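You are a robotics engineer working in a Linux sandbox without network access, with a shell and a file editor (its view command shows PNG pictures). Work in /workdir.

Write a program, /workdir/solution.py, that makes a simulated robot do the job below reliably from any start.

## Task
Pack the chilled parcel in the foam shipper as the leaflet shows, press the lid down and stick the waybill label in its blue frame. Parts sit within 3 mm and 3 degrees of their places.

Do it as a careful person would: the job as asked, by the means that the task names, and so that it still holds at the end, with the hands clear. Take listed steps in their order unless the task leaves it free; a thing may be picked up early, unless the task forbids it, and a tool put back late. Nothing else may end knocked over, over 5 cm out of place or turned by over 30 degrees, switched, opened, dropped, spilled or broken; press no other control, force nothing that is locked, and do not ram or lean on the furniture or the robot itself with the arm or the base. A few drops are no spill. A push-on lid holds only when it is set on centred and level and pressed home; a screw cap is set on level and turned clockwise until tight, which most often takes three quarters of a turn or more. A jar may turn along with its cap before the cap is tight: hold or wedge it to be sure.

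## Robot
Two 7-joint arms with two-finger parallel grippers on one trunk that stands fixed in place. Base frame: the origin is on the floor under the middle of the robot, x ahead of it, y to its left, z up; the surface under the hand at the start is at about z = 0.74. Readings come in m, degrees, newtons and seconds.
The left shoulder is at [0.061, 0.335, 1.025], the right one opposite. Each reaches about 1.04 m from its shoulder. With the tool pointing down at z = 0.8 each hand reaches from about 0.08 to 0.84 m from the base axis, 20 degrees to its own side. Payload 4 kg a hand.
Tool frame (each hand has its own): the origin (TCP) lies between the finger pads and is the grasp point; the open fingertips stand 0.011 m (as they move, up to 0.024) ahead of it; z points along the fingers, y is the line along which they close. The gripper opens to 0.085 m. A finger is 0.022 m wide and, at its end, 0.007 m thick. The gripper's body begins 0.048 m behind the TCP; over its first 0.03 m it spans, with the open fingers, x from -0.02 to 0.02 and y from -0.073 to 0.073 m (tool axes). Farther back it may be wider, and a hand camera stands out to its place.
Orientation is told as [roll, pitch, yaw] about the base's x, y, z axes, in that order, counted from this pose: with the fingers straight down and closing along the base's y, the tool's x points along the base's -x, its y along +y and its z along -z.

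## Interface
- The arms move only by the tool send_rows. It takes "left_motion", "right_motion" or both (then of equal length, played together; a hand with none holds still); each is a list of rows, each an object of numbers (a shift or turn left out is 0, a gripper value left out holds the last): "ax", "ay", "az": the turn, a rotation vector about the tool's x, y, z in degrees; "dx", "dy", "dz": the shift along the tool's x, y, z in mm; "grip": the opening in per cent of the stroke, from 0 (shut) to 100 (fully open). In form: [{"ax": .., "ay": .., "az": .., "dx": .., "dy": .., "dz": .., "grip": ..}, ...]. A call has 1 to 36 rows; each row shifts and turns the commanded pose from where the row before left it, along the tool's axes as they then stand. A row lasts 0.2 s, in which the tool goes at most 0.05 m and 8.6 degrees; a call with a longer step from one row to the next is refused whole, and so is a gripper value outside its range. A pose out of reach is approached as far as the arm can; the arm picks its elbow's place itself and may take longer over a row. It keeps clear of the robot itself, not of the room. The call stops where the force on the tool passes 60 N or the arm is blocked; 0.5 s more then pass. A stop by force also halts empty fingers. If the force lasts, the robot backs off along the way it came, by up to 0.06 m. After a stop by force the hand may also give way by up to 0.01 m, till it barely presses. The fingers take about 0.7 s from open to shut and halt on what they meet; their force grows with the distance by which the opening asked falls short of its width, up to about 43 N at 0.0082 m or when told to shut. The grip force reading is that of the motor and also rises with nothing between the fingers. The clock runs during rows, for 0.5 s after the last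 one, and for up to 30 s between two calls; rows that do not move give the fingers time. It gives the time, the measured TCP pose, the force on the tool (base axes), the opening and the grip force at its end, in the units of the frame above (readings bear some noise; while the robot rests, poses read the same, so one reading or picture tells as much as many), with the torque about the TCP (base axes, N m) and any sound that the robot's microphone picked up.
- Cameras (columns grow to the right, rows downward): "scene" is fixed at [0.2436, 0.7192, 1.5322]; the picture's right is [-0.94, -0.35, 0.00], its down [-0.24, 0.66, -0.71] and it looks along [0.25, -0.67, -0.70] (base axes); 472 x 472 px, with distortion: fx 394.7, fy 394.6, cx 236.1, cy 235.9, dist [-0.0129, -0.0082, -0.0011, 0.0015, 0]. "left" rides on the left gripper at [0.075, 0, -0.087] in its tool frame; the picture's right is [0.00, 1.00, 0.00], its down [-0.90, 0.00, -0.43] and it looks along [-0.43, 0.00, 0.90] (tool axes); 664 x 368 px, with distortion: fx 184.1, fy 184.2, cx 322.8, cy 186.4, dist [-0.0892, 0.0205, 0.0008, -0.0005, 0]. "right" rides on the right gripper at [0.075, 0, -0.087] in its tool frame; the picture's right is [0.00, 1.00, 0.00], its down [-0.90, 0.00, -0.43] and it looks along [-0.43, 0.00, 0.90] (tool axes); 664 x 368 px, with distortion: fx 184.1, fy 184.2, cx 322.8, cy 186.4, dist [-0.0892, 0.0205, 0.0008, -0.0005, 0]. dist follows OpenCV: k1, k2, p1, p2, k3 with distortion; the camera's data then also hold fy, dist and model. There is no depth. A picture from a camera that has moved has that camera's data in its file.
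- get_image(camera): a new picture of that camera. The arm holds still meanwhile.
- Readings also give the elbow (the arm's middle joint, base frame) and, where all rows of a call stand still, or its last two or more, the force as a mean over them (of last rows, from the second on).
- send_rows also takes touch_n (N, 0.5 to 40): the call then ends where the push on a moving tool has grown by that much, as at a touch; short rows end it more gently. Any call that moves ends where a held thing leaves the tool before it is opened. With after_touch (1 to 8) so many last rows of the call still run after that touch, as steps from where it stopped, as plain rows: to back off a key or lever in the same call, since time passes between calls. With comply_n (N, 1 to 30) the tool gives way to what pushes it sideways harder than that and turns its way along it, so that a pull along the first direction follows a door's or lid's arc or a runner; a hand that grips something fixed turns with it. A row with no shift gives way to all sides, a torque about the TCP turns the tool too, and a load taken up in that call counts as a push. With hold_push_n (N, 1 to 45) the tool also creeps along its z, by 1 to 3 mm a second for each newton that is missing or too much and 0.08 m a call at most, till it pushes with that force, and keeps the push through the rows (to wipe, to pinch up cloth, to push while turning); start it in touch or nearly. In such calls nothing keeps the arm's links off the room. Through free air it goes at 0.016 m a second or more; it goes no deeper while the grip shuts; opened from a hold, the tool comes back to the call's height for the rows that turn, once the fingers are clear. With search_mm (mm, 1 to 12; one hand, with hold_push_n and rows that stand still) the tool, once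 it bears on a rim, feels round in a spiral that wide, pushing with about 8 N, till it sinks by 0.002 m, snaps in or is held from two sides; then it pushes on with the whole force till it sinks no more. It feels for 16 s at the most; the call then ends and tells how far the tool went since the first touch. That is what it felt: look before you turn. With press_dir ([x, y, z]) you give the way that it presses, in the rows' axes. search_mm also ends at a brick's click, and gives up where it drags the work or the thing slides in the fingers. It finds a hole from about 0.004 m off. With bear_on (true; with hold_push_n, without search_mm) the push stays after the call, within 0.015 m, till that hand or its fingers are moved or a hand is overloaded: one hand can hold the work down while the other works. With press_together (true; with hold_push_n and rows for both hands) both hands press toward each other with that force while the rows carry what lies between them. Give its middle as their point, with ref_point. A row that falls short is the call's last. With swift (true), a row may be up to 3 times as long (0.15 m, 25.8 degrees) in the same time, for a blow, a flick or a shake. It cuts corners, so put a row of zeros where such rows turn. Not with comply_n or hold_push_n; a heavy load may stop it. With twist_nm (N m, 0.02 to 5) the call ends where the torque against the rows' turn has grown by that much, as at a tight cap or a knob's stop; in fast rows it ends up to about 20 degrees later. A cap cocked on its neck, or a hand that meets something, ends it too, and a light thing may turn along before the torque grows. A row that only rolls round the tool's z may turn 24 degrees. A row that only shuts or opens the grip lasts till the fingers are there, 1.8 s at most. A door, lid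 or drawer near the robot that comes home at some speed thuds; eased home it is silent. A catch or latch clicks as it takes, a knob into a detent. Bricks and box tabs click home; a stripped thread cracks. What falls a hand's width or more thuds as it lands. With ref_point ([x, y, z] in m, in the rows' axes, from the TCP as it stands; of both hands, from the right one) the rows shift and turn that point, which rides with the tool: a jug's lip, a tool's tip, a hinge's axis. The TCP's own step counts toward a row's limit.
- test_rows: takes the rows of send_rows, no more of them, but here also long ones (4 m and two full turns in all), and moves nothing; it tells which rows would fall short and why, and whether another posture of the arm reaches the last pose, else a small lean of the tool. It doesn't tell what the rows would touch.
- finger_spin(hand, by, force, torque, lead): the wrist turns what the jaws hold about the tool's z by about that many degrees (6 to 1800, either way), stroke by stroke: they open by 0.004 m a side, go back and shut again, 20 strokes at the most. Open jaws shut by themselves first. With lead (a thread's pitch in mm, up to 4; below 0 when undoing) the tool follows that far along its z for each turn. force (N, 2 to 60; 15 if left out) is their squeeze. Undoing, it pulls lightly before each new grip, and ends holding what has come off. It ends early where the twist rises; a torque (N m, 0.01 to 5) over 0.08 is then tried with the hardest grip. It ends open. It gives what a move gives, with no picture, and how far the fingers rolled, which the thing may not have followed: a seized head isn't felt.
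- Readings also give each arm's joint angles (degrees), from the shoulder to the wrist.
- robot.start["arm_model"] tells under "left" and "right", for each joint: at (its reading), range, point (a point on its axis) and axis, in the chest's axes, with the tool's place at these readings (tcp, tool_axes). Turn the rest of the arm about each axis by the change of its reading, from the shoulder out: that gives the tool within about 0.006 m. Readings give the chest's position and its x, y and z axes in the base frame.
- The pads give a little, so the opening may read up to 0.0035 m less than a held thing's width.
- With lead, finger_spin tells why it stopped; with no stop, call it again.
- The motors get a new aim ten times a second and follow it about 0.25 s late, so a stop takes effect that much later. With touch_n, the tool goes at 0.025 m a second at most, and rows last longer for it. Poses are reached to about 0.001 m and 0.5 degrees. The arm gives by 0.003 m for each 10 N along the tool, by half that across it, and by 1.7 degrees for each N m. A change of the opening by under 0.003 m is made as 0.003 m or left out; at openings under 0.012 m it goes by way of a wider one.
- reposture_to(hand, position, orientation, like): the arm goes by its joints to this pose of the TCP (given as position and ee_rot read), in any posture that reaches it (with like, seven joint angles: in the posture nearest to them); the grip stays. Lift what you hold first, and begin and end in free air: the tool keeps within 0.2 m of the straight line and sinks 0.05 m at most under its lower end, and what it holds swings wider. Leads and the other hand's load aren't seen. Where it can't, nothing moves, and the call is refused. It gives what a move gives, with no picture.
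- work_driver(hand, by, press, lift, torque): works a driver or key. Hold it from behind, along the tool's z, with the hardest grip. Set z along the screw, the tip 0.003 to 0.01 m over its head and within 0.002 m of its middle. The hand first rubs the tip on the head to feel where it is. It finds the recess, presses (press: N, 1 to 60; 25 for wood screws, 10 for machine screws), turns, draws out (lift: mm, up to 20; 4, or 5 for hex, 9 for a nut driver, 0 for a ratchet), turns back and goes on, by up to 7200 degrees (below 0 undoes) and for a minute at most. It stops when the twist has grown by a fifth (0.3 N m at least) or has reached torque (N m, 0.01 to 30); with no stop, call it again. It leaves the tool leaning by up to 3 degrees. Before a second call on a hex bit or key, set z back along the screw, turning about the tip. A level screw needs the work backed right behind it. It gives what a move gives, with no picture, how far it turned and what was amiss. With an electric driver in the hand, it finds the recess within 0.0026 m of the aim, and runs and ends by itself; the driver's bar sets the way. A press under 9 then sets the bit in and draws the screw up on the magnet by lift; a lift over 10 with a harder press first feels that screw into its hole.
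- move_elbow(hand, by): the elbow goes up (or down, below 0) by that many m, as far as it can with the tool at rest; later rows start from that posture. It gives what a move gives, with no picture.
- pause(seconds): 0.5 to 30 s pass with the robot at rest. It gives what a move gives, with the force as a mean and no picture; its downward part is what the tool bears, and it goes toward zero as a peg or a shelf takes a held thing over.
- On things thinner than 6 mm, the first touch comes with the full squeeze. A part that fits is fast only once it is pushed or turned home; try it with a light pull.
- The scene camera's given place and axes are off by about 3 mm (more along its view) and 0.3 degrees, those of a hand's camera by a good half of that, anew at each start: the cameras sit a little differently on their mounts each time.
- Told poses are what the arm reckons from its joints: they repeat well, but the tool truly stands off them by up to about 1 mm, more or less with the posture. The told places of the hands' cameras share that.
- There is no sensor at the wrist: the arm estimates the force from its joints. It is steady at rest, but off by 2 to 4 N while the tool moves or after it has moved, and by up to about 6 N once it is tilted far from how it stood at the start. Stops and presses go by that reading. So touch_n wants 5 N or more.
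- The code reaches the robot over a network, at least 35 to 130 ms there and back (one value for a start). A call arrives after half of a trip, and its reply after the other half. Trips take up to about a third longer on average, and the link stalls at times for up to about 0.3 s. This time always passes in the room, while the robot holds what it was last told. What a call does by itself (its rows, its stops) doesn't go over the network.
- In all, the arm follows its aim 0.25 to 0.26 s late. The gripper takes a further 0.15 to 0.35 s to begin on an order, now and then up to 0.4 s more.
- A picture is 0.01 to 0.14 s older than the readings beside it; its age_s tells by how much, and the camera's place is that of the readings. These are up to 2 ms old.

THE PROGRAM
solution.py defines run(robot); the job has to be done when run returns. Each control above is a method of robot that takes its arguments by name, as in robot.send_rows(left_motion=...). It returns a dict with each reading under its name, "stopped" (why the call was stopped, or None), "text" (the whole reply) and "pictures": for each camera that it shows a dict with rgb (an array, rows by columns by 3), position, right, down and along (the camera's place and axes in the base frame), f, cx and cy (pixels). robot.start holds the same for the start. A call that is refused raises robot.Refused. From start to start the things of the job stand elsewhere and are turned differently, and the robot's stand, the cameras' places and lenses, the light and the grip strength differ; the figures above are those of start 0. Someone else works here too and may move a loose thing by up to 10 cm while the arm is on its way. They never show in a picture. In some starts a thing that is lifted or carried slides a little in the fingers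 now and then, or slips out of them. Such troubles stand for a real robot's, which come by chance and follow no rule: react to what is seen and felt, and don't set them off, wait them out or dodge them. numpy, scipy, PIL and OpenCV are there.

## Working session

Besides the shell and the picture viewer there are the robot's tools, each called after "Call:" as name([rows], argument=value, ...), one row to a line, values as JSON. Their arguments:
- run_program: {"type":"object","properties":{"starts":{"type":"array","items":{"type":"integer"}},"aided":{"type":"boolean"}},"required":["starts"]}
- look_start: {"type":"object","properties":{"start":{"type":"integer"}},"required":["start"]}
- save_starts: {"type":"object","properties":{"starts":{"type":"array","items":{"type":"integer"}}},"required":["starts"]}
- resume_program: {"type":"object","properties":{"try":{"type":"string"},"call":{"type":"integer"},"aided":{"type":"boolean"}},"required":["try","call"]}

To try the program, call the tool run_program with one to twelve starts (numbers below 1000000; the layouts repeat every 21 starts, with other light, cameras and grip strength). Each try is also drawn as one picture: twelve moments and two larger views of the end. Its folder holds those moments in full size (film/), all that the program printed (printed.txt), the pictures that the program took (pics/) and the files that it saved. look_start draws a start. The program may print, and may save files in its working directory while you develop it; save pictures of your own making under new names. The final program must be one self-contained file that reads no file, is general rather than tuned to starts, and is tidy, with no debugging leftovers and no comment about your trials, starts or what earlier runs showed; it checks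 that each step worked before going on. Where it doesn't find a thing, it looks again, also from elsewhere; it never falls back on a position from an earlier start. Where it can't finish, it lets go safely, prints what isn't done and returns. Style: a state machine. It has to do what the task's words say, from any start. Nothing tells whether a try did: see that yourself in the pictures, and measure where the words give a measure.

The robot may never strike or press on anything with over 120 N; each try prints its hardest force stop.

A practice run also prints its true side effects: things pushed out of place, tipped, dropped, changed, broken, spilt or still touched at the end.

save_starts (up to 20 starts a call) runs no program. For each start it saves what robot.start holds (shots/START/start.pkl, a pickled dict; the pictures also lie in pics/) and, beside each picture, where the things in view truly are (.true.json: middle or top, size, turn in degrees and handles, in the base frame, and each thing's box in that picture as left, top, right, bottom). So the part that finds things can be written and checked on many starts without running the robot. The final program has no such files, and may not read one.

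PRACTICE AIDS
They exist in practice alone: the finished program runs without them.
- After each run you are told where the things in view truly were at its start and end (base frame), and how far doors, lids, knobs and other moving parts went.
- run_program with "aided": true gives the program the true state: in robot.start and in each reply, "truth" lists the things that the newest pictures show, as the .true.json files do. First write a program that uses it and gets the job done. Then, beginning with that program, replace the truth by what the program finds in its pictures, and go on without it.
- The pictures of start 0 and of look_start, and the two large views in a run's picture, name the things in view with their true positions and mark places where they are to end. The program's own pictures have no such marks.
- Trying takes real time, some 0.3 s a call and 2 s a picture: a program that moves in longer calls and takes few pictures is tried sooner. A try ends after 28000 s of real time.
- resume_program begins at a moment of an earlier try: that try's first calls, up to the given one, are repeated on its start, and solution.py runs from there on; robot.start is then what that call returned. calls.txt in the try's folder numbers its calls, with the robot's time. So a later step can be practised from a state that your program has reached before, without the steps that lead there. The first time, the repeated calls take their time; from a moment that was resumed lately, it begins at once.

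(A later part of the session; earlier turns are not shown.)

```bash
cd /workdir && cat src/p30_view.py src/p35_fit.py src/p40_kinds.py
```

```text
# ---------------------------------------------------------------- pictures

def ramp(value, low, high):
    return np.clip((value - low) / (high - low), 0, 1)


def excess(a, b):
    return (a - b) / (a + b + 8)


# Picture planes in which edges are looked for, and masks that tell how much a pixel is of a colour.
PLANES = {
    "light": lambda r, g, b: 0.45 * r + 0.4 * g + 0.15 * b,
    "red": lambda r, g, b: r - g,
    "yellow": lambda r, g, b: g - b,
    "blue": lambda r, g, b: b - r,
    "brown": lambda r, g, b: r - b,
    "card": lambda r, g, b: 50 * PLANES["is brown"](r, g, b),
    "is white": lambda r, g, b: ramp(np.minimum(r, b), 105, 140),
    "is paper": lambda r, g, b: ramp(cv2.dilate(np.minimum(r, b), np.ones((2, 2))), 125, 175),
    "is cream": lambda r, g, b: ramp(excess(r, b), -0.02, 0.0) * ramp(g, 80, 100),
    "is red": lambda r, g, b: ramp(excess(r, g), 0.2, 0.3),
    "is yellow": lambda r, g, b: ramp(excess(np.minimum(r, g), b), 0.3, 0.42),
    "is blue": lambda r, g, b: ramp(excess(b, r), 0.21, 0.3),
    "is ink": lambda r, g, b: ramp(b - r - cv2.medianBlur(b - r, 5), 2, 14),
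    "is brown": lambda r, g, b: (ramp(excess(r, b), 0.06, 0.14) * ramp(excess(r, g), 0.03, 0.07)
                                 * ramp(excess(r, g), 0.32, 0.24) * ramp(excess(g, b), 0.48, 0.38)),
}
TABLE_COLOUR = np.array([91.0, 108.0, 120.0])


class View:
    """One picture with its camera. `mount` corrects the camera's told place, in the camera's own axes;
    `gain` evens out its colours; `clear` marks the pixels that show the room."""

    def __init__(self, picture, mount=None, gain=1.0):
        self.rgb = (np.asarray(picture["rgb"]) * gain).astype(np.float32)
        axes = np.column_stack([picture["right"], picture["down"], picture["along"]])
        self.told = Pose(picture["position"], Rotation.from_matrix(axes).as_matrix())
        self.camera = self.told @ (mount or Pose())
        self.focal = np.array([picture["f"], picture.get("fy", picture["f"])])
        self.centre = np.array([picture["cx"], picture["cy"]])
        self.dist = np.asarray(picture.get("dist", np.zeros(5)), float)
        self.clear = np.zeros(self.rgb.shape[:2], np.float32)
        self.clear[2:-2, 2:-2] = 1
        self.planes = {}

    def pixels(self, q):
        """Pixels of points in the camera's axes; those behind it land far outside the picture."""
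        ahead = q[..., 2] > 0.01
        xy = np.clip(q[..., :2] / np.where(ahead, q[..., 2], 1.0)[..., None], -5, 5)
        x, y = xy[..., 0], xy[..., 1]
        k1, k2, p1, p2, k3 = self.dist
        r = x * x + y * y
        g = 1 + r * (k1 + r * (k2 + r * k3))
        bent = np.stack([x * g + 2 * p1 * x * y + p2 * (r + 2 * x * x),
                         y * g + 2 * p2 * x * y + p1 * (r + 2 * y * y)], -1)
        return np.where((ahead & (r < 6))[..., None], bent * self.focal + self.centre, -1000.0)

    def project(self, points):
        return self.pixels(self.camera.local(points))

    def hide(self, points, margin=3):
        """Marks the picture of the convex body round these points as not clear."""
        share = np.linspace(0, 1, 4)[:, None, None, None]
        uv = self.project((points[:, None] * share + points[None] * (1 - share)).reshape(-1, 3))
        uv = uv[uv[:, 0] > -999]
        if len(uv) > 2:
            hull = cv2.convexHull(np.round(uv).astype(np.int32))
            cv2.fillConvexPoly(self.clear, hull, 0)
            cv2.polylines(self.clear, [hull], True, 0, 2 * margin)

    def without(self, bodies):
        """This view with several bodies hidden."""
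        view = copy.copy(self)
        view.clear = self.clear.copy()
        for points in bodies:
            view.hide(points, 1)
        return view

    def hide_fingers(self, tool, opening):
        sections = finger_sections(opening)
        for a, b in zip(sections, sections[1:]):
            for side in (1, -1):
                self.hide(tool.at(np.vstack([a, b]) * [1, side, 1]))
        self.hide(tool.at(box_corners((-0.02, 0.02), (-0.02, 0.02), (-0.085, -0.050))))

    def hide_hand(self, tool, opening):
        """Marks the picture of the other hand as not clear."""
        self.hide_fingers(tool, opening)
        points = hand_points(FULL_OPENING)
        self.hide(tool.at(points[points[:, 2] < -0.07]))

    def plane(self, name):
        if name not in self.planes:
            self.planes[name] = np.ascontiguousarray(PLANES[name](*cv2.split(self.rgb)), np.float32)
        return self.planes[name]

    @staticmethod
    def sample(image, uv):
        uv = np.asarray(uv, np.float32)
        if uv.ndim == 3:
            return cv2.remap(image, uv, None, cv2.INTER_LINEAR)
        return cv2.remap(image, uv[None], None, cv2.INTER_LINEAR)[0]

    def sees(self, points):
        return self.sample(self.clear, self.project(points)) > 0.99

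    def table_colours(self):
        """The colours of the pixels that look like the bare table."""
        x, y = np.meshgrid(np.arange(0.28, 0.8, 0.012), np.arange(-0.5, 0.45, 0.012))
        points = np.column_stack([x.ravel(), y.ravel(), np.full(x.size, TABLE)])
        colours = self.sample(self.rgb, self.project(points))[self.sees(points)]
        blueness = excess(colours[:, 2], colours[:, 0])
        return colours[(blueness > 0.03) & (blueness < 0.26) & (colours[:, 1] > 1.05 * colours[:, 0])]


# ---------------------------------------------------------------- fitting shapes to pictures

class Edges:
    """Points on a thing's edges, in its own axes, each with the edge's direction and the side on which
    the picture plane is brighter."""

    def __init__(self, plane, points, along, bright, least=3.0):
        self.plane, self.points, self.along, self.bright, self.least = plane, points, along, bright, least

    def only(self, keep):
        return Edges(self.plane, self.points[keep], self.along[keep], self.bright[keep], self.least)


def rectangle(plane, half, z, bright_inside=True, pitch=0.006, trim=0.004):
    """The edges of a level rectangle."""
    points, along, inward = [], [], []
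    for axis in (0, 1):
        run = np.linspace(trim - half[axis], half[axis] - trim, max(3, int(2 * half[axis] / pitch)))
        t, n = np.eye(3)[axis], np.eye(3)[1 - axis]
        for sign in (-1, 1):
            points.append(run[:, None] * t + sign * half[1 - axis] * n + z * UP)
            along.append(np.tile(t, (len(run), 1)))
            inward.append(np.tile(-sign * n, (len(run), 1)))
    return Edges(plane, np.vstack(points), np.vstack(along), np.vstack(inward) * (1 if bright_inside else -1))


def silhouette(plane, pieces, eye, pitch=0.003):
    """The outline, seen from `eye`, of convex pieces that are brighter than what lies behind them."""
    ahead = unit(np.vstack(pieces).mean(0) - eye)
    across = np.linalg.svd(ahead[None])[2][1:]

    def flat(points):
        return (100 * (points - eye) @ across.T / np.maximum((points - eye) @ ahead, 1e-3)[:, None]).astype(np.float32)

    rings = [piece[cv2.convexHull(flat(piece), returnPoints=False)[:, 0]] for piece in pieces]
    points, along, bright = [], [], []
    for ring, piece in zip(rings, pieces):
        others = [flat(other) for other in rings if other is not ring]
        for a, b in zip(ring, np.roll(ring, -1, 0)):
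            count = max(1, round(np.linalg.norm(b - a) / pitch))
            run = a + (b - a) * ((np.arange(count) + 0.5) / count)[:, None]
            for point, (u, v) in zip(run, flat(run).tolist()):
                if all(cv2.pointPolygonTest(other, (u, v), True) < -0.3 for other in others):
                    points.append(point)
                    along.append(b - a)
                    bright.append(piece.mean(0) - point)
    points, along, bright = (np.reshape(v, (-1, 3)) for v in (points, along, bright))
    return Edges(plane, points, unit(along), unit(bright), least=6.0)


class Trace:
    """Where a picture shows a thing's edges: each point's step, looked for within `reach` pixels across it."""

    def __init__(self, view, edges, pose, reach):
        self.view, self.looked = view, 0
        self.points, self.uv, self.normal = np.zeros((0, 3)), np.zeros((0, 2)), np.zeros((0, 2))
        if len(edges.points):
            edges = edges.only(view.sees(pose.at(edges.points)))
        if len(edges.points):
            self.measure(edges, pose, reach)

    def measure(self, edges, pose, reach):
        view, world = self.view, pose.at(edges.points)
        uv = view.project(world)
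        along = unit(view.project(world + 1e-4 * edges.along @ pose.R.T) - uv + 1e-9)
        normal = along[:, ::-1] * [1, -1]
        side = ((view.project(world + 1e-4 * edges.bright @ pose.R.T) - uv) * normal).sum(1)
        normal *= np.where(side < 0, -1, 1)[:, None]
        steps = np.arange(-reach - 1.5, reach + 1.51, 0.5)
        line = uv[:, None] + steps[:, None] * normal[:, None]
        profile = sum(view.sample(view.plane(edges.plane), line + k * along[:, None]) for k in (-0.7, 0, 0.7)) / 3
        slope = (profile[:, 4:] + profile[:, 3:-1] - profile[:, 1:-3] - profile[:, :-4]) / 3
        clear = view.sample(view.clear, line[:, 3:-3]) > 0.99
        steps, rows = steps[3:-3], np.arange(len(uv))
        peaks = slope[:, 1:-1] * (clear & (slope[:, 1:-1] >= slope[:, :-2]) & (slope[:, 1:-1] > slope[:, 2:]))
        best = np.argmax(peaks * np.exp(-0.5 * (steps / reach) ** 2), 1)
        before, at, after = (slope[rows, best + k] for k in range(3))
        offset = steps[best] + 0.25 * np.clip((after - before) / np.maximum(2 * at - before - after, 1e-6), -1, 1)
        found = peaks[rows, best] > edges.least
        self.looked = len(uv)
        self.points, self.uv, self.normal = edges.points[found], (uv + offset[:, None] * normal)[found], normal[found]

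    def misses(self, pose, camera=None):
        seen = self.view.pixels((camera or self.view.camera).local(pose.at(self.points)))
        return ((seen - self.uv) * self.normal).sum(1)


def traces(shape, pose, views, reach):
    found = [Trace(view, edges, pose, reach) for view in views for edges in shape(pose.local(view.camera.p))]
    return [t for t in found if t.looked]


def solve(misses, start, scale, rounds=3):
    """Robust least squares. `misses(x)` is in pixels; x counts in expected spreads, which hold it near 0."""
    x = np.array(start, float)
    for _ in range(rounds):
        r = misses(x)
        J = np.column_stack([(misses(x + 1e-3 * e) - r) / 1e-3 for e in np.eye(len(x))])
        w = 1 / (1 + (r / scale) ** 2) ** 2
        x -= np.linalg.solve(J.T @ (J * w[:, None]) + np.eye(len(x)), J.T @ (w * r) + x)
    return x


def freedoms(*ways):
    """The ways in which a fit may move a thing: ("shift", direction, metres) or ("turn", axis, degrees)."""
    return np.array([np.r_[unit(v) * size, 0, 0, 0] if way == "shift" else np.r_[0, 0, 0, unit(v) * np.radians(size)]
                     for way, v, size in ways])


ON_LEVEL = freedoms(("shift", (1, 0, 0), 0.01), ("shift", (0, 1, 0), 0.01), ("turn", UP, 8))
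ANYHOW = freedoms(("shift", (1, 0, 0), 0.005), ("shift", (0, 1, 0), 0.005), ("shift", UP, 0.008),
                  ("turn", UP, 3), ("turn", (1, 0, 0), 3), ("turn", (0, 1, 0), 3))


class Fit:
    """A shape fitted to pictures: its pose, how many edge points could be seen and the share that agree."""

    def __init__(self, shape, guess, views, free=ON_LEVEL, reaches=(5, 3, 2)):
        x, self.pose, found = np.zeros(len(free)), guess, []
        for reach in reaches:
            found = traces(shape, self.pose, views, reach)
            if not found:
                break
            x = solve(lambda x: np.concatenate([t.misses(guess.nudged(x @ free)) for t in found]), x, reach / 2.5)
            self.pose = guess.nudged(x @ free)
        self.seen = sum(t.looked for t in found)
        self.share = sum(int((np.abs(t.misses(self.pose)) < 1.0).sum()) for t in found) / max(self.seen, 1)

    def good(self, share=0.55, seen=20):
        return self.share >= share and self.seen >= seen


def calibrate(views, shape, guess, mount):
    """Finds a hand camera's mount error from its pictures of a level thing. Gives it and the thing's pose."""
    spread = np.array([0.002, 0.002, 0.002, 0.004, 0.004, 0.004])
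    x = np.r_[np.r_[mount.p, np.radians(turn_vector(mount.R))] / spread, np.zeros(3)]

    def unpack(x):
        return Pose().nudged(x[:6] * spread), guess.nudged(x[6:] @ ON_LEVEL)

    def misses(x):
        mount, pose = unpack(x)
        return np.concatenate([np.zeros(0)] + [t.misses(pose, t.view.told @ mount) for t in found])

    for reach in (8, 6, 4, 2, 2):
        mount, pose = unpack(x)
        for view in views:
            view.camera = view.told @ mount
        found = traces(shape, pose, views, reach)
        x = solve(misses, x, reach / 3)
    return unpack(x)


class Layer:
    """A level cut through a thing, for the search: a rounded rectangle with a band that shows the mask's
    colour and a band that doesn't. Bands count from the outline outward."""

    def __init__(self, mask, z, half, radius=0.0, shows=(-1, -0.001), lacks=(0.003, 0.010), centre=0.0):
        self.mask, self.z, self.half, self.radius = mask, z, np.array(half), radius
        self.shows, self.lacks, self.centre = shows, lacks, centre

    def kernel(self, yaw, cell):
        n = int((np.hypot(*self.half) + abs(self.centre) + 0.014) / cell)
        fine = (np.arange(-3 * n - 1, 3 * n + 2) * cell / 3).astype(np.float32)
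        c, s = np.float32(heading(yaw)[:2])
        a = np.abs(fine[:, None] * c + fine * s - np.float32(self.centre)) - np.float32(self.half[0] - self.radius)
        b = np.abs(fine * c - fine[:, None] * s) - np.float32(self.half[1] - self.radius)
        d = np.hypot(np.maximum(a, 0), np.maximum(b, 0)) + np.minimum(np.maximum(a, b), 0) - self.radius
        shows, lacks = ((d > low) & (d < high) for low, high in (self.shows, self.lacks))
        kernel = (shows / shows.sum() - lacks / lacks.sum()).astype(np.float32)
        return 9 * cv2.resize(kernel, (2 * n + 1, 2 * n + 1), interpolation=cv2.INTER_AREA)


def search(layers, yaws, views, area, base, cell, count):
    """The likeliest places of a thing that stands on the level `base` within the area (x0, x1, y0, y1)."""
    rim = max(np.hypot(*layer.half) for layer in layers)
    xs, ys = np.arange(area[0] - rim, area[1] + rim, cell), np.arange(area[2] - rim, area[3] + rim, cell)
    grid = np.stack(np.meshgrid(xs, ys, [0.0], indexing="ij"), -1)[:, :, 0]
    maps = []
    for layer in layers:
        points = grid + UP * (base + layer.z)
        total, weight = np.zeros(grid.shape[:2], np.float32), np.full(grid.shape[:2], 0.01, np.float32)
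        for view in views:
            uv, rays = view.project(points), view.camera.p - points
            w = view.sample(view.clear, uv) * rays[..., 2] / np.linalg.norm(rays, axis=-1) ** 2
            total += w * view.sample(view.plane(layer.mask), uv)
            weight += w
        maps.append(total / weight)
    scores = np.array([sum(cv2.filter2D(level, -1, layer.kernel(yaw, cell), borderType=cv2.BORDER_CONSTANT)
                           for layer, level in zip(layers, maps)) for yaw in yaws]) / len(layers)
    best, which = scores.max(0), scores.argmax(0)
    inside = (grid[..., 0] >= area[0]) & (grid[..., 0] <= area[1]) & (grid[..., 1] >= area[2]) & (grid[..., 1] <= area[3])
    peaks = np.argwhere((best == ndimage.maximum_filter(best, int(0.03 / cell))) & (best > 0.15) & inside)
    peaks = sorted(peaks.tolist(), key=lambda ij: -best[ij[0], ij[1]])[:count]
    return [(Pose.flat(xs[i], ys[j], base, yaws[which[i, j]]), float(best[i, j])) for i, j in peaks]


# ---------------------------------------------------------------- the things of the job

def slab(half, bottom, top):
    return box_corners((-half[0], half[0]), (-half[1], half[1]), (bottom, top))


def facing(edges, eye, least):
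    """Keeps the edges from whose dark side the eye looks, by at least the slope `least`."""
    rays = eye - edges.points
    return edges.only(-(rays * edges.bright).sum(1) > least * rays[:, 2])


class Body:
    """An upright box in a thing's axes, with its upright edges rounded by `radius`."""

    def __init__(self, half, bottom, top, centre=(0, 0), radius=0.0):
        self.centre = np.array([*centre, (bottom + top) / 2])
        self.half, self.radius = np.array([*half, (top - bottom) / 2]), radius
        if radius:
            self.corners = np.vstack([circle(radius, bottom, 12), circle(radius, top, 12)])
        else:
            self.corners = slab(half, bottom, top) + [*centre, 0]

    def distance(self, points):
        q = np.abs(points - self.centre) - self.half + [self.radius, self.radius, 0]
        side = np.hypot(*np.maximum(q[:, :2], 0).T) + np.minimum(q[:, :2].max(1), 0) - self.radius
        return np.hypot(np.maximum(side, 0), np.maximum(q[:, 2], 0)) + np.minimum(np.maximum(side, q[:, 2]), 0)


class Kind:
    """What a kind of thing measures and looks like. `shape(eye)` gives the edges to fit, `layers` the cuts
    to search with, `period` the turn after which it looks the same (None: any)."""

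    def __init__(self, name, bodies, shape, layers=(), period=180, base=TABLE):
        self.name, self.bodies, self.shape = name, bodies, shape
        self.layers, self.period, self.base = layers, period, base
        self.corners = np.vstack([body.corners for body in bodies])
        self.size = np.hypot(*self.corners[:, :2].T).max()
        self.height = self.corners[:, 2].max()

    def top_shape(self, eye):
        """The edges that still show once the thing is packed."""
        return [edges.only(edges.points[:, 2] > 0.033) for edges in self.shape(eye)]

    def outline(self, eye):
        """The edges of a divider that hangs free."""
        return [silhouette("card", [self.corners], eye)]

    def spot(self, views, area, count, base=None):
        """Rough poses of such things in the area, each with a score."""
        large = self.size > 0.05
        yaws = np.arange(0, self.period, 4 if large else 10) if self.period else [0.0]
        return search(self.layers, yaws, views, area, base or self.base, 0.004 if large else 0.003, count)

    def find(self, views, area, count=1, guesses=(), base=None):
        """Up to `count` fits of such things standing in the area, the best first."""
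        fits = [(Fit(self.shape, pose, views, reaches=(8, 4, 2, 2)), 0.6) for pose in guesses]
        for pose, score in self.spot(views, area, count + 3, base):
            # A single picture places a thing poorly along the line of sight.
            sight = unit((pose.p - views[0].camera.p) * [1, 1, 0])
            fits += [(Fit(self.shape, pose.moved(sight * shift), views, reaches=(8, 4, 2, 2)), score)
                     for shift in ((0, -0.012, 0.012) if len(views) == 1 else (0,))]
        found = []
        for fit, _ in sorted(fits, key=lambda pair: -pair[0].share - pair[1]):
            if fit.good(0.45) and all(np.linalg.norm(fit.pose.p - other.pose.p) > 0.025 for other in found):
                found.append(fit)
        return found[:count]


SHIPPER_OUTSIDE = rectangle("light", SHIPPER_HALF, LEDGE)
SHIPPER_INSIDE = rectangle("light", CAVITY_HALF, LIP, bright_inside=False)
LABEL_EDGES = rectangle("light", LABEL_HALF, 0.0, pitch=0.004)
RACK_EDGES = rectangle("brown", RACK_HALF, RACK_TOP)
BOTTLE_PIECES = [np.vstack([circle(0.0175, 0.078), circle(0.0175, 0.058)]),
                 np.vstack([circle(0.017, 0.058), circle(0.026, 0.045), circle(0.026, 0.034)])]
BRICK_PIECES = [np.vstack([slab((0.0272, 0.0093), 0.0025, 0.0655), slab((0.0247, 0.0068), 0, 0.068)])]


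def shipper_shape(eye):
    return [facing(SHIPPER_OUTSIDE, eye, -1.0), facing(SHIPPER_INSIDE, eye, 0.15)]


def rack_shape(eye):
    return [facing(RACK_EDGES, eye, -0.3)]


def bottle_kind(name, colour):
    bodies = [Body((r, r), bottom, top, radius=r)
              for r, bottom, top in ((0.026, 0, 0.047), (0.0215, 0.047, 0.053), (0.0175, 0.053, 0.078))]
    layers = [Layer("is " + colour, z, (r, r), r) for z, r in ((0.077, 0.0175), (0.042, 0.026))]
    return Kind(name, bodies, lambda eye: [silhouette(colour, BOTTLE_PIECES, eye)], layers, None)


def divider_kind(name, length):
    half = (length / 2, 0.0015)
    top = rectangle("brown", half, 0.044, pitch=0.004, trim=0.001)
    return Kind(name, [Body(half, 0, 0.044)], lambda eye: [top])


def frame_lines(z, width=1.0, pitch=0.006):
    """The outer and inner edges of the lid's blue frame."""
    return [rectangle("blue", np.add(FRAME_HALF, side * FRAME_LINE / 2) * (1, width), z, side > 0, pitch, 0.007) for side in SIDES]


def lid_kind(width):
    """The lid, squeezed to this share of its width."""
    half, frame, handle = (np.multiply(half, (1, width)) for half in (SHIPPER_HALF, FRAME_HALF, HANDLE_HALF))
    edges = [rectangle("light", half, LID_TOP)] + frame_lines(LID_TOP, width)
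    bodies = [Body(half, 0, LID_TOP)] + [Body(handle, LID_TOP, HANDLE_TOP, (s * HANDLE_AT, 0)) for s in SIDES]
    return Kind("lid", bodies, lambda eye: edges,
                [Layer("is white", LID_TOP, half, shows=(-0.03, -0.002)),
                 Layer("is ink", LID_TOP, frame, shows=(-0.002, 0.002), lacks=(0.006, 0.012))])


WALL = 0.0175 / 2
SHIPPER = Kind("shipper",
               [Body(SHIPPER_HALF, 0, FLOOR)]
               + [Body((SHIPPER_HALF[0], WALL), 0, LIP, (0, s * (CAVITY_HALF[1] + WALL))) for s in SIDES]
               + [Body((WALL, SHIPPER_HALF[1]), 0, LIP, (s * (CAVITY_HALF[0] + WALL), 0)) for s in SIDES]
               + [Body((0.0035, CAVITY_HALF[1]), 0, WALL_TOP, (s * CROSS_WALL, 0)) for s in SIDES],
               shipper_shape,
               [Layer("is white", LEDGE, SHIPPER_HALF, shows=(-0.015, -0.002)),
                Layer("is white", LIP, CAVITY_HALF, shows=(0.001, 0.008), lacks=(-0.010, -0.002))])
LID, SQUEEZED_LID = lid_kind(1.0), lid_kind(0.6)
LABEL = Kind("waybill label", [Body(LABEL_HALF, 0, 0.0005)], lambda eye: [LABEL_EDGES],
             [Layer("is paper", 0.0, LABEL_HALF, shows=(-0.012, -0.001))], base=TABLE + LABEL_LEVEL)
RACK = Kind("divider rack", [Body(RACK_HALF, 0, 0.013)], rack_shape,
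            [Layer("is brown", RACK_TOP, RACK_HALF, shows=(-0.03, -0.002))])
CHILLI = bottle_kind("chilli sauce bottle", "red")
HONEY = bottle_kind("honey bottle", "yellow")
BRICK = Kind("ice brick", [Body((0.0275, 0.0095), 0, 0.068)],
             lambda eye: [silhouette("blue", BRICK_PIECES, eye, 0.002)],
             [Layer("is blue", z, (0.0275, 0.0095)) for z in (0.066, 0.035, 0.003)])
LONG_DIVIDER = divider_kind("long divider", 0.179)
SHORT_DIVIDER = divider_kind("short divider", 0.118)
```

```bash
cd /workdir && cat src/p45_room.py src/p50_arm.py src/p60_plan.py
```

```text
# ---------------------------------------------------------------- the room

class Thing:
    """A thing of the job where it was last seen; `place` is its place in the shipper once it is packed."""

    def __init__(self, kind, pose):
        self.kind, self.pose, self.place = kind, pose, None

    def likeliest(self, pose):
        """Of the poses in which the thing looks the same, the one that is turned least from its last."""
        spin = pose.yaw - self.pose.yaw
        return pose @ Pose.flat(0, 0, 0, wrap(spin, self.kind.period) - spin) if self.kind.period else pose


# The fixed furniture, in the axes of the divider rack, whose y faces the robot.
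LEAFLET = Body((0.215, 0.05), 0, 0.31, (0, -0.05))
LEAFLET_FOOT = Pose((0, -0.064, 0), turn((1, 0, 0), 30))
NEXT_LEAFLET_AT = -0.755
NEXT_STATIONS = [Body((0.205, 0.1125), 0, 0.092, (-0.655, 0.1425)), Body((0.2, 0.3), 0, 0.07, (0.79, 0.1))]
BACK_WALL = Body((1.0, 0.1), 0, 1.0, (0, -0.35))
TABLE_TOP = Body((2.0, 2.0), TABLE - 0.1, TABLE)
TRUNK = Body((0.13, 0.42), 0, 1.15)
DISPENSER = Body((0.060, 0.059), -LABEL_LEVEL, 0, (0.019, 0))


class Room:
    """What stands on the table."""

    def __init__(self):
        self.things, self.dispenser = [], None
        self.furniture = [(Pose(), [TABLE_TOP, TRUNK])]

    def furnish(self, rack, views):
        """Notes the rack and the furniture round it. The views tell where along the wall the leaflet leans."""
        foot, xs = rack @ LEAFLET_FOOT, np.arange(-0.4, 0.5, 0.005)
        points = foot.at([[(x, 0, z) for z in (0.04, 0.06, 0.08, 0.1, 0.12)] for x in xs])
        votes = sum(view.sample(view.clear * (view.plane("is cream") - 0.4), view.project(points)) for view in views)
        leaflet_at = xs[np.argmax(np.convolve(votes.sum(1), np.ones(85), "same"))]
        self.things.append(Thing(RACK, rack))
        self.furniture += [(foot @ Pose((x, 0, 0)), [LEAFLET]) for x in (leaflet_at, NEXT_LEAFLET_AT)]
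        self.furniture.append((rack, NEXT_STATIONS + [BACK_WALL]))

    def all(self, kind):
        return [thing for thing in self.things if thing.kind is kind]

    def one(self, kind):
        return next(iter(self.all(kind)), None)

    def loose(self, kind):
        return [thing for thing in self.all(kind) if not thing.place]

    def at(self, place):
        return next((thing for thing in self.things if thing.place is place), None)

    def in_shipper(self, pose):
        return bool((np.abs(self.one(SHIPPER).pose.local(pose.p)[:2]) < SHIPPER_HALF).all())

    def move(self, thing, pose):
        """Notes a thing's new pose. What is packed goes along with the shipper."""
        pose = thing.likeliest(pose)
        if thing.kind is SHIPPER:
            for packed in self.things:
                if packed.place:
                    packed.pose = pose @ thing.pose.inv() @ packed.pose
        thing.pose = pose

    def obstacles(self, without=None):
        found = self.furniture + [(t.pose, t.kind.bodies) for t in self.things if t is not without]
        return found + [(self.dispenser, [DISPENSER])] if self.dispenser else found

    def gaps(self, points, without=None, heed=0.04):
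        """The distances of these points from each obstacle that lies within `heed` of them."""
        gaps = [heed]
        for pose, bodies in self.obstacles(without):
            local = pose.local(points)
            low, high = local.min(0) - heed, local.max(0) + heed
            gaps += [body.distance(local).min() for body in bodies
                     if (body.centre + body.half > low).all() and (body.centre - body.half < high).all()]
        return np.array(gaps)

    def highest(self, without=None):
        return max([TABLE + 0.095] + [t.pose.p[2] + t.kind.height for t in self.things if t is not without])


# ---------------------------------------------------------------- the arms

DOWN = np.diag([-1.0, 1.0, -1.0])
HEADROOM = 0.02                         # between what is carried and the highest thing on the table


class Setback(Exception):
    """A step that didn't work out."""


def between(a, b, step, twist=0.0):
    """Poses along the straight way from a to b, at most `step` apart, turning by `twist` about the vertical."""
    rest = turn_vector(a.R.T @ turn(UP, -twist) @ b.R)
    count = int(np.ceil(max(np.linalg.norm(b.p - a.p) / step, (abs(twist) + np.linalg.norm(rest)) / 8, 1)))
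    return [Pose(a.p + (b.p - a.p) * t,
                 turn(UP, twist * t) @ a.R @ Rotation.from_rotvec(rest * t, degrees=True).as_matrix())
            for t in np.arange(1, count + 1) / count]


def rows(path):
    """The rows that lead from each pose to the next."""
    return [dict(zip(("dx", "dy", "dz", "ax", "ay", "az"), np.r_[1000 * a.local(b.p), turn_vector(a.R.T @ b.R)].tolist()))
            for a, b in zip(path, path[1:])]


class Link:
    """The robot's controls, and the newest readings."""

    def __init__(self, robot):
        self.robot, self.readings = robot, dict(robot.start)

    def call(self, control, **arguments):
        try:
            reply = getattr(self.robot, control)(**arguments)
        except self.robot.Refused as refusal:
            raise Setback(f"{control} was refused: {refusal}") from refusal
        self.readings.update(reply)
        return reply


class Arm:
    """One arm with its camera. `aim` is the pose that it was last sent to, `load` the plan whose thing it holds."""

    def __init__(self, link, hand):
        self.link, self.hand = link, hand
        chest = Pose(link.readings["chest position"], np.array(link.readings["chest axes"]).T)
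        self.kinematics = Kinematics(link.readings["arm_model"][hand], chest)
        self.aim, self.load = self.pose, None
        self.mount, self.gain, self.calibrated = Pose(), 1.0, False
        self.rest = Pose((0.42, 0.45 * self.kinematics.outward, 1.02), hand_axes(0))

    def reading(self, name):
        return self.link.readings[f"{self.hand}_{name}"]

    @property
    def pose(self):
        turned = Rotation.from_euler("xyz", self.reading("ee_rot"), degrees=True).as_matrix()
        return Pose(self.reading("position"), turned @ DOWN)

    @property
    def width(self):
        return self.reading("gripper_width")

    def is_at(self, pose, distance, angle):
        return np.linalg.norm(self.pose.p - pose.p) < distance and self.pose.angle_to(pose) < angle

    def follow(self, path, opening=None, **options):
        """Goes along the poses, one a row. Tells whether the hand came to the last one."""
        path = [self.aim] + path + path[-1:]
        motion = rows(path)
        if opening is not None:
            motion[0]["grip"] = 100 * opening / FULL_OPENING
        for done in range(0, len(motion), 36):
            part = motion[done:done + 36]
            reply = self.link.call("send_rows", **{self.hand + "_motion": part}, **options)
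            self.aim = path[done + len(part)]
            came = not reply["stopped"] and self.is_at(self.aim, 0.012, 4)
            if not came or not self.is_at(self.aim, 0.0022, 1.2):
                self.aim = self.pose
            if not came:
                return False
        return True

    def can_follow(self, path):
        every = len(path) // 30 + 1
        motion = rows([self.aim] + path[every - 1::every] + path[-1:])
        return "fall short" not in self.link.robot.test_rows(**{self.hand + "_motion": motion})["text"]

    def line(self, goal, step=0.03, **options):
        return self.follow(between(self.aim, goal, step), **options)

    def go(self, goal, step=0.03, **options):
        if not self.line(goal, step, **options):
            raise Setback(f"the {self.hand} hand didn't get where it was sent")

    def lift(self, height):
        self.line(self.within_reach(self.aim.raised(height)))

    def settle(self, goal):
        """Takes out what the hand stands off the goal, and gives the aim at which it stands best."""
        for _ in range(3):
            off = goal.p - self.pose.p
            if np.hypot(*off[:2]) < 0.0008 and abs(off[2]) < 0.0012 and self.pose.angle_to(goal) < 0.6:
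                break
            self.line(Pose(self.aim.p + 0.7 * off, goal.R))
        return self.aim

    def grip(self, opening):
        self.link.call("send_rows", **{self.hand + "_motion": [{"grip": 100 * opening / FULL_OPENING}]})

    def let_go(self):
        self.grip(self.load.release)
        self.load = None

    def reposture(self, goal):
        angles, _ = self.kinematics.posture(goal, 0.733)
        if angles is None:
            raise Setback(f"the {self.hand} arm can't reach there")
        orientation = Rotation.from_matrix(goal.R @ DOWN).as_euler("xyz", degrees=True)
        reply = self.link.call("reposture_to", hand=self.hand, position=goal.p.tolist(),
                               orientation=orientation.tolist(), like=angles.tolist())
        self.aim = goal if self.is_at(goal, 0.0022, 1.2) else self.pose
        if reply["stopped"]:
            raise Setback(f"the {self.hand} arm was stopped")

    def within_reach(self, pose):
        """The pose, drawn in level toward the shoulder as far as the arm's length demands."""
        wrist = self.kinematics.wrist(pose)
        spare = np.sqrt(max(0.727 ** 2 - wrist[2] ** 2, 0)) - np.hypot(*wrist[:2])
        return pose.moved(min(spare, 0) * unit(wrist * [1, 1, 0]))

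    def twist_to(self, goal):
        """The turn about the vertical to the goal that keeps the wrist's last joint within its range."""
        model = self.kinematics
        x, y, z, w = Rotation.from_matrix(goal.R @ self.aim.R.T).as_quat()
        twist = wrap(np.degrees(2 * np.arctan2(z, w)))
        angles, _ = model.posture(self.within_reach(goal), 0.733)
        if angles is None:
            return twist
        swing = wrap(bearing(model.wrist(goal)) - bearing(model.wrist(self.aim)))
        roll = swing + model.signs[6] * (self.reading("joint angles")[6] - angles[6])
        return roll + wrap(twist - roll)

    def route(self, start, end, twist, clearance):
        """The way across between two raised poses, bent where `clearance(pose)` finds too little room."""
        routes = []
        for back, up in ((0, 0), (0.05, 0), (0.1, 0), (0.05, 0.05), (0.15, 0.05), (-0.08, 0.05)):
            a, b = (pose.moved(np.array([-back, 0, up])) for pose in (start, end))
            across = [start] + between(start, a, 0.04) + between(a, b, 0.046, twist) + between(b, end, 0.04)
            across = [self.within_reach(pose) for pose in across]
            routes.append((min(map(clearance, across)), across))
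            if routes[-1][0] > 0.012:
                break
        return max(routes, key=first)[1]

    def shape(self):
        """Points over the hand and its load, in tool axes."""
        return np.vstack([hand_points(FULL_OPENING)] + ([self.load.outline()] if self.load else []))

    def aloft(self, pose, room):
        """The pose, raised till the hand and its load are over everything on the table."""
        level = room.highest(self.load and self.load.thing) + HEADROOM
        return pose.raised(max(0.0, level - pose.at(self.shape())[:, 2].min()))

    def way(self, goal, room):
        """A path up, across and down to the goal that the arm can follow, or None."""
        shape, thing = self.shape(), self.load and self.load.thing
        near = self.twist_to(goal)
        for twist in (near, near - 360 * np.sign(near))[:1 + (abs(near) > 70)]:
            across = self.route(self.aloft(self.aim, room), self.aloft(goal, room), twist,
                                lambda pose: room.gaps(pose.at(shape), thing).min())
            corners = [self.aim] + across + [goal]
            path = [pose for a, b in zip(corners, corners[1:]) if np.linalg.norm(a.p - b.p) > 2e-4 or a.angle_to(b) > 0.1
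                    for pose in between(a, b, 0.048 if b in across[1:] else 0.03)] or [goal]
            if self.can_follow(path):
                return path
        return None

    def travel(self, goal, room, opening=FULL_OPENING):
        """Goes to the goal over everything on the table. Empty fingers take the given opening on the way."""
        if room.gaps(goal.at(hand_points(opening)), self.load and self.load.thing).min() < -0.005:
            raise Setback(f"there is no room for the {self.hand} hand")
        path = self.way(goal, room)
        if not path:
            self.line(self.within_reach(self.aloft(self.aim, room).raised(0.05)))
            self.reposture(self.within_reach(self.aloft(goal, room).raised(0.05)))
            path = between(self.aim, goal, 0.03)
        self.follow(path, None if self.load else opening)
        if self.link.readings["stopped"]:
            raise Setback(f"the {self.hand} arm was stopped on its way")
        if not self.is_at(goal, 0.0022, 1.2):
            self.go(goal)

    def retire(self, room):
        if not self.is_at(self.rest, 0.01, 5):
            self.travel(self.rest, room)

    def press(self, pads, forces, room):
        """Presses straight down with the shut fingertips at each of these poses in turn."""
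        self.travel(pads[0].raised(0.03), room, opening=0)
        for pad, force in zip(pads, forces):
            over = pad.at_height(max(self.aim.p[2], pad.p[2] + 0.012))
            self.follow(between(self.aim, over, 0.04) + between(over, pad.raised(0.002), 0.008))
            self.follow([self.aim] * 9, hold_push_n=force, press_dir=(-pad.R[2]).tolist(), bear_on=True)
            firm = self.reading("contact_force")[2] > 0.6 * force and -0.025 < self.pose.p[2] - pad.p[2] < 0.006
            self.line(self.aim.at_height(pad.p[2] + 0.035), 0.015)
            if not firm:
                raise Setback("the fingers found nothing firm to press")

    def body(self, pose, opening):
        """Points along the arm and over its hand at a pose, each with the radius of what lies round it."""
        hand = pose.at(hand_points(opening))
        angles, _ = self.kinematics.posture(pose, 0.733)
        joints = self.kinematics.forward(self.reading("joint angles") if angles is None else angles)[1]
        links = np.vstack([np.linspace(joints[1], joints[3], 8), np.linspace(joints[3], joints[5], 8)])
        return np.vstack([hand, links]), np.r_[np.zeros(len(hand)), np.full(len(links), 0.05)]

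    def crowding(self, pose, opening, others):
        """A cost that grows as the arm at this pose nears the other arm's bodies, and is infinite close by."""
        points, radii = self.body(pose, opening)
        gap = min((spatial.distance.cdist(points, other) - radii[:, None] - thick).min() for other, thick in others)
        return 0.6 / gap if gap > 0.03 else np.inf

    def look(self):
        """A new view, without the fingers."""
        view = View(self.link.robot.get_image(camera=self.hand)["pictures"][self.hand], self.mount, self.gain)
        view.hide_fingers(self.pose, self.width)
        return view


# ---------------------------------------------------------------- grasps and places

class Place:
    """Where a part belongs, in the shipper's axes; it passes the rim shifted by `bias`.
    A place that isn't `packed` is a spot on the table, in the base's axes."""

    def __init__(self, kind, x, y, yaw=0.0, z=FLOOR, bias=(0, 0, 0), packed=True):
        self.kind, self.pose, self.bias, self.packed = kind, Pose.flat(x, y, z, yaw), np.array(bias, float), packed


PACKING = ([Place(LONG_DIVIDER, 0, 0)]
           + [Place(SHORT_DIVIDER, 0.030 * a, 0, 90) for a in SIDES]
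           + [Place(HONEY, 0, 0.0302 * b) for b in SIDES]
           + [Place(CHILLI, 0.0602 * a, 0.0302 * b) for a in SIDES for b in SIDES]
           + [Place(BRICK, 0.1075 * a, 0.030 * b, 90, bias=(-0.002 * a, -0.0005 * b, 0)) for a in SIDES for b in SIDES]
           + [Place(LID, 0, 0, z=LEDGE)])
LID_PLACE = PACKING[-1]
LABEL_PLACE = Place(LABEL, 0, 0, z=LEDGE + LID_TOP)


class Grasp:
    """A way to hold a thing. The pads meet it at `x` along it and reach from the height `low` up to its top;
    `side` and `pitch` turn the hand in the thing's axes; a divider may be tipped by `lean` in its rack."""

    def __init__(self, kind, width, opening, release, low, side, pitch, x=0.0, lean=0.0, cost=0.0):
        self.width, self.opening, self.release = width, opening, release
        self.depth = kind.height - low
        axes, swing = hand_axes(side, pitch), np.radians(pitch)
        back = self.depth / 2 * np.cos(swing)
        contact = np.array([x, 0, low + back * np.cos(swing) + 0.011 * abs(np.sin(swing))])
        self.tool = Pose(contact - (tip_ahead(width) - back) * axes[:, 2], axes)
        self.tipped = Pose(R=turn((1, 0, 0), lean))
        self.cost = cost + abs(pitch) / 12 + (pitch / 30) ** 2 + (pitch < 0) + abs(lean) / 3


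def divider_grasps(kind, offsets):
    return [Grasp(kind, 0.003, 0.020, 0.014, low, side, pitch, x, lean, cost) for low, cost in ((0.014, 0), (0.022, 4))
            for side in (0, 180) for x in offsets for pitch in (0, 12, 24, 33, 42, -12, -24)
            for lean in (0, 3, -3, 6, -6, 9, -9)]


def bottle_grasps(kind):
    return [Grasp(kind, 0.035, 0.055, 0.047, 0.059, side, pitch) for side in range(0, 360, 30)
            for pitch in (0, 12, 24, 36, -15, -30)]


PITCHES = (0, 10, 20, 30, 40, -10, -20, -30)
GRASPS = {
    LONG_DIVIDER: divider_grasps(LONG_DIVIDER, (0.0,)),
    SHORT_DIVIDER: divider_grasps(SHORT_DIVIDER, (-0.030, -0.021, 0.021, 0.030)),
    CHILLI: bottle_grasps(CHILLI),
    HONEY: bottle_grasps(HONEY),
    BRICK: [Grasp(BRICK, 0.019, 0.036, 0.026, 0.0495, side, pitch) for side in (0, 180) for pitch in PITCHES],
    LID: [Grasp(LID, 0.041, FULL_OPENING, FULL_OPENING, LID_TOP + 0.001, side, pitch, x) for side in (0, 180)
          for x in (-HANDLE_AT, HANDLE_AT) for pitch in PITCHES],
}
# Grasps that only serve to set a thing down nearer by.
SPARE_GRASPS = {BRICK: [Grasp(BRICK, 0.055, 0.075, 0.07, 0.04, side, pitch) for side in (90, 270) for pitch in PITCHES]}


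class Plan:
    """One part's move: the arm and grasp that take it, and its place, turned by `spin`."""

    def __init__(self, arm, thing, grasp, place, spin, cost):
        self.arm, self.thing, self.grasp, self.place, self.spin, self.cost = arm, thing, grasp, place, spin, cost
        self.in_hand, self.release, self.tries = grasp.tool.inv(), grasp.release, 0

    def pick(self):
        return self.thing.pose @ self.grasp.tipped @ self.grasp.tool

    def note_hold(self, tool):
        """Notes where the thing sits in fingers that have shut on it at this pose: they square it to the pads."""
        self.in_hand.p[[0, 2]] = tool.local(self.thing.pose.p)[[0, 2]]

    def note_slide(self, view, shape):
        """Notes how the thing sits in the fingers if this view shows that it has slid."""
        tool = self.arm.pose
        held, (x, y, _) = tool @ self.in_hand, tool.R.T
        free = freedoms(("shift", x, 0.002), ("shift", y, 0.001), ("shift", UP, 0.008), ("turn", y, 6))
        free[-1, :3] = np.cross(free[-1, 3:], held.p - tool.p)
        for ways in (free[:-1], free):
            fit = max((Fit(shape, held.raised(-sunk), [view], ways, reaches=(6, 4, 2, 2))
                       for sunk in (0, 0.008, 0.016, 0.024, -0.008)), key=lambda fit: round(fit.share, 1))
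            if fit.good(0.7):
                if fit.pose.angle_to(held) > 3:
                    self.in_hand = tool.inv() @ fit.pose
                elif abs(fit.pose.p[2] - held.p[2]) > 0.0025:
                    self.in_hand = tool.inv() @ held.at_height(fit.pose.p[2])
                return

    def turn_back(self):
        """Makes the spot from which the thing was taken its place."""
        x, y, z = self.thing.pose.p
        self.place, self.spin = Place(self.thing.kind, x, y, self.thing.pose.yaw, z, packed=False), 0

    def held_kind(self):
        return SQUEEZED_LID if self.thing.kind is LID and self.arm.width < 0.06 else self.thing.kind

    def is_held(self):
        if self.thing.kind is LID:
            return 0.03 < self.arm.width < 0.075
        return max(-0.005, -0.5 * self.grasp.width) < self.arm.width - self.grasp.width < 0.003

    def outline(self):
        """Points round the held thing, in tool axes."""
        return self.in_hand.at(self.held_kind().corners)

    def target(self, room):
        frame = room.one(SHIPPER).pose if self.place.packed else Pose()
        return frame @ self.place.pose @ Pose.flat(0, 0, 0, self.spin)

    def put(self, room):
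        return self.target(room) @ self.in_hand.inv()


def effort(room, arm, tool, opening, thing):
    """How awkward it is for the hand to come down to a pose: infinite if it is out of reach or blocked."""
    cost = arm.kinematics.posture(tool, 0.727)[1] + (min(0, arm.kinematics.outward * tool.p[1] + 0.08) / 0.08) ** 2
    if np.isfinite(cost):
        cost += arm.kinematics.posture(tool.raised(0.04), 0.733)[1]
    if np.isfinite(cost):
        gaps = room.gaps(tool.at(hand_points(opening)), thing, heed=0.015)
        cost += np.inf if gaps.min() < 0.001 else 4 * ((1 - np.minimum(gaps, 0.015) / 0.015) ** 2).sum()
    return cost


def best_plan(room, arms, thing, grasps, target, place):
    """The easiest way to take a thing to the target pose, or None."""
    best, known = None, {}
    for arm in arms:
        for grasp in sorted(grasps, key=lambda grasp: grasp.cost):
            least = best.cost if best else np.inf
            cost = grasp.cost + 1.5 * arms.index(arm)
            if cost < least:
                cost += effort(room, arm, thing.pose @ grasp.tipped @ grasp.tool, grasp.opening, thing)
            for spin in range(0, 360, thing.kind.period or 30) if cost < least else ():
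                tool = target @ Pose.flat(0, 0, 0, spin) @ grasp.tool
                key = (arm.hand, *np.round(tool.p, 4), *np.round(tool.R[:, 0], 3))
                if key not in known:
                    known[key] = effort(room, arm, tool, grasp.release, thing)
                if cost + known[key] < least:
                    least = cost + known[key]
                    best = Plan(arm, thing, grasp, place, spin, least)
    return best


def staging_plan(room, arms, thing, target):
    """A way to set a thing down on a free spot from which it can be packed, or None."""
    kind = thing.kind
    spots = [Pose.flat(x, y, TABLE, yaw) for x in np.arange(0.34, 0.7, 0.04) for y in np.arange(-0.44, 0.45, 0.04)
             for yaw in (0, 45, 90, 135)[:4 if kind.period else 1]]
    spots.sort(key=lambda spot: np.linalg.norm(spot.p - thing.pose.p))
    free = (spot for spot in spots if np.sort(room.gaps(spot.at(kind.corners) + 0.02 * UP, thing))[1:2].min(initial=1) > 0.035)
    for spot in itertools.islice(free, 40):
        place = Place(kind, *spot.p[:2], spot.yaw, TABLE, packed=False)
        plan = best_plan(room, arms, thing, GRASPS[kind] + SPARE_GRASPS.get(kind, []), spot, place)
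        if plan and best_plan(room, arms, Thing(kind, spot), GRASPS[kind], target, place):
            return plan
    return None


def easiest_press(room, arms, spots):
    """The arm, and its poses, that press best on these spots of the lid."""
    best, least = (None, None), np.inf
    for arm, side in itertools.product(arms, range(0, 360, 30)):
        pads = [fingertips(spot, hand_axes(room.one(LID).pose.yaw + side)) for spot in spots]
        cost = np.mean([effort(room, arm, pad.raised(0.02), 0.0, None) for pad in pads])
        cost += arms.index(arm) + arm.aim.angle_to(pads[0]) / 90 + (side % 90 > 0)
        if cost < least:
            best, least = (arm, pads), cost
    return best
```

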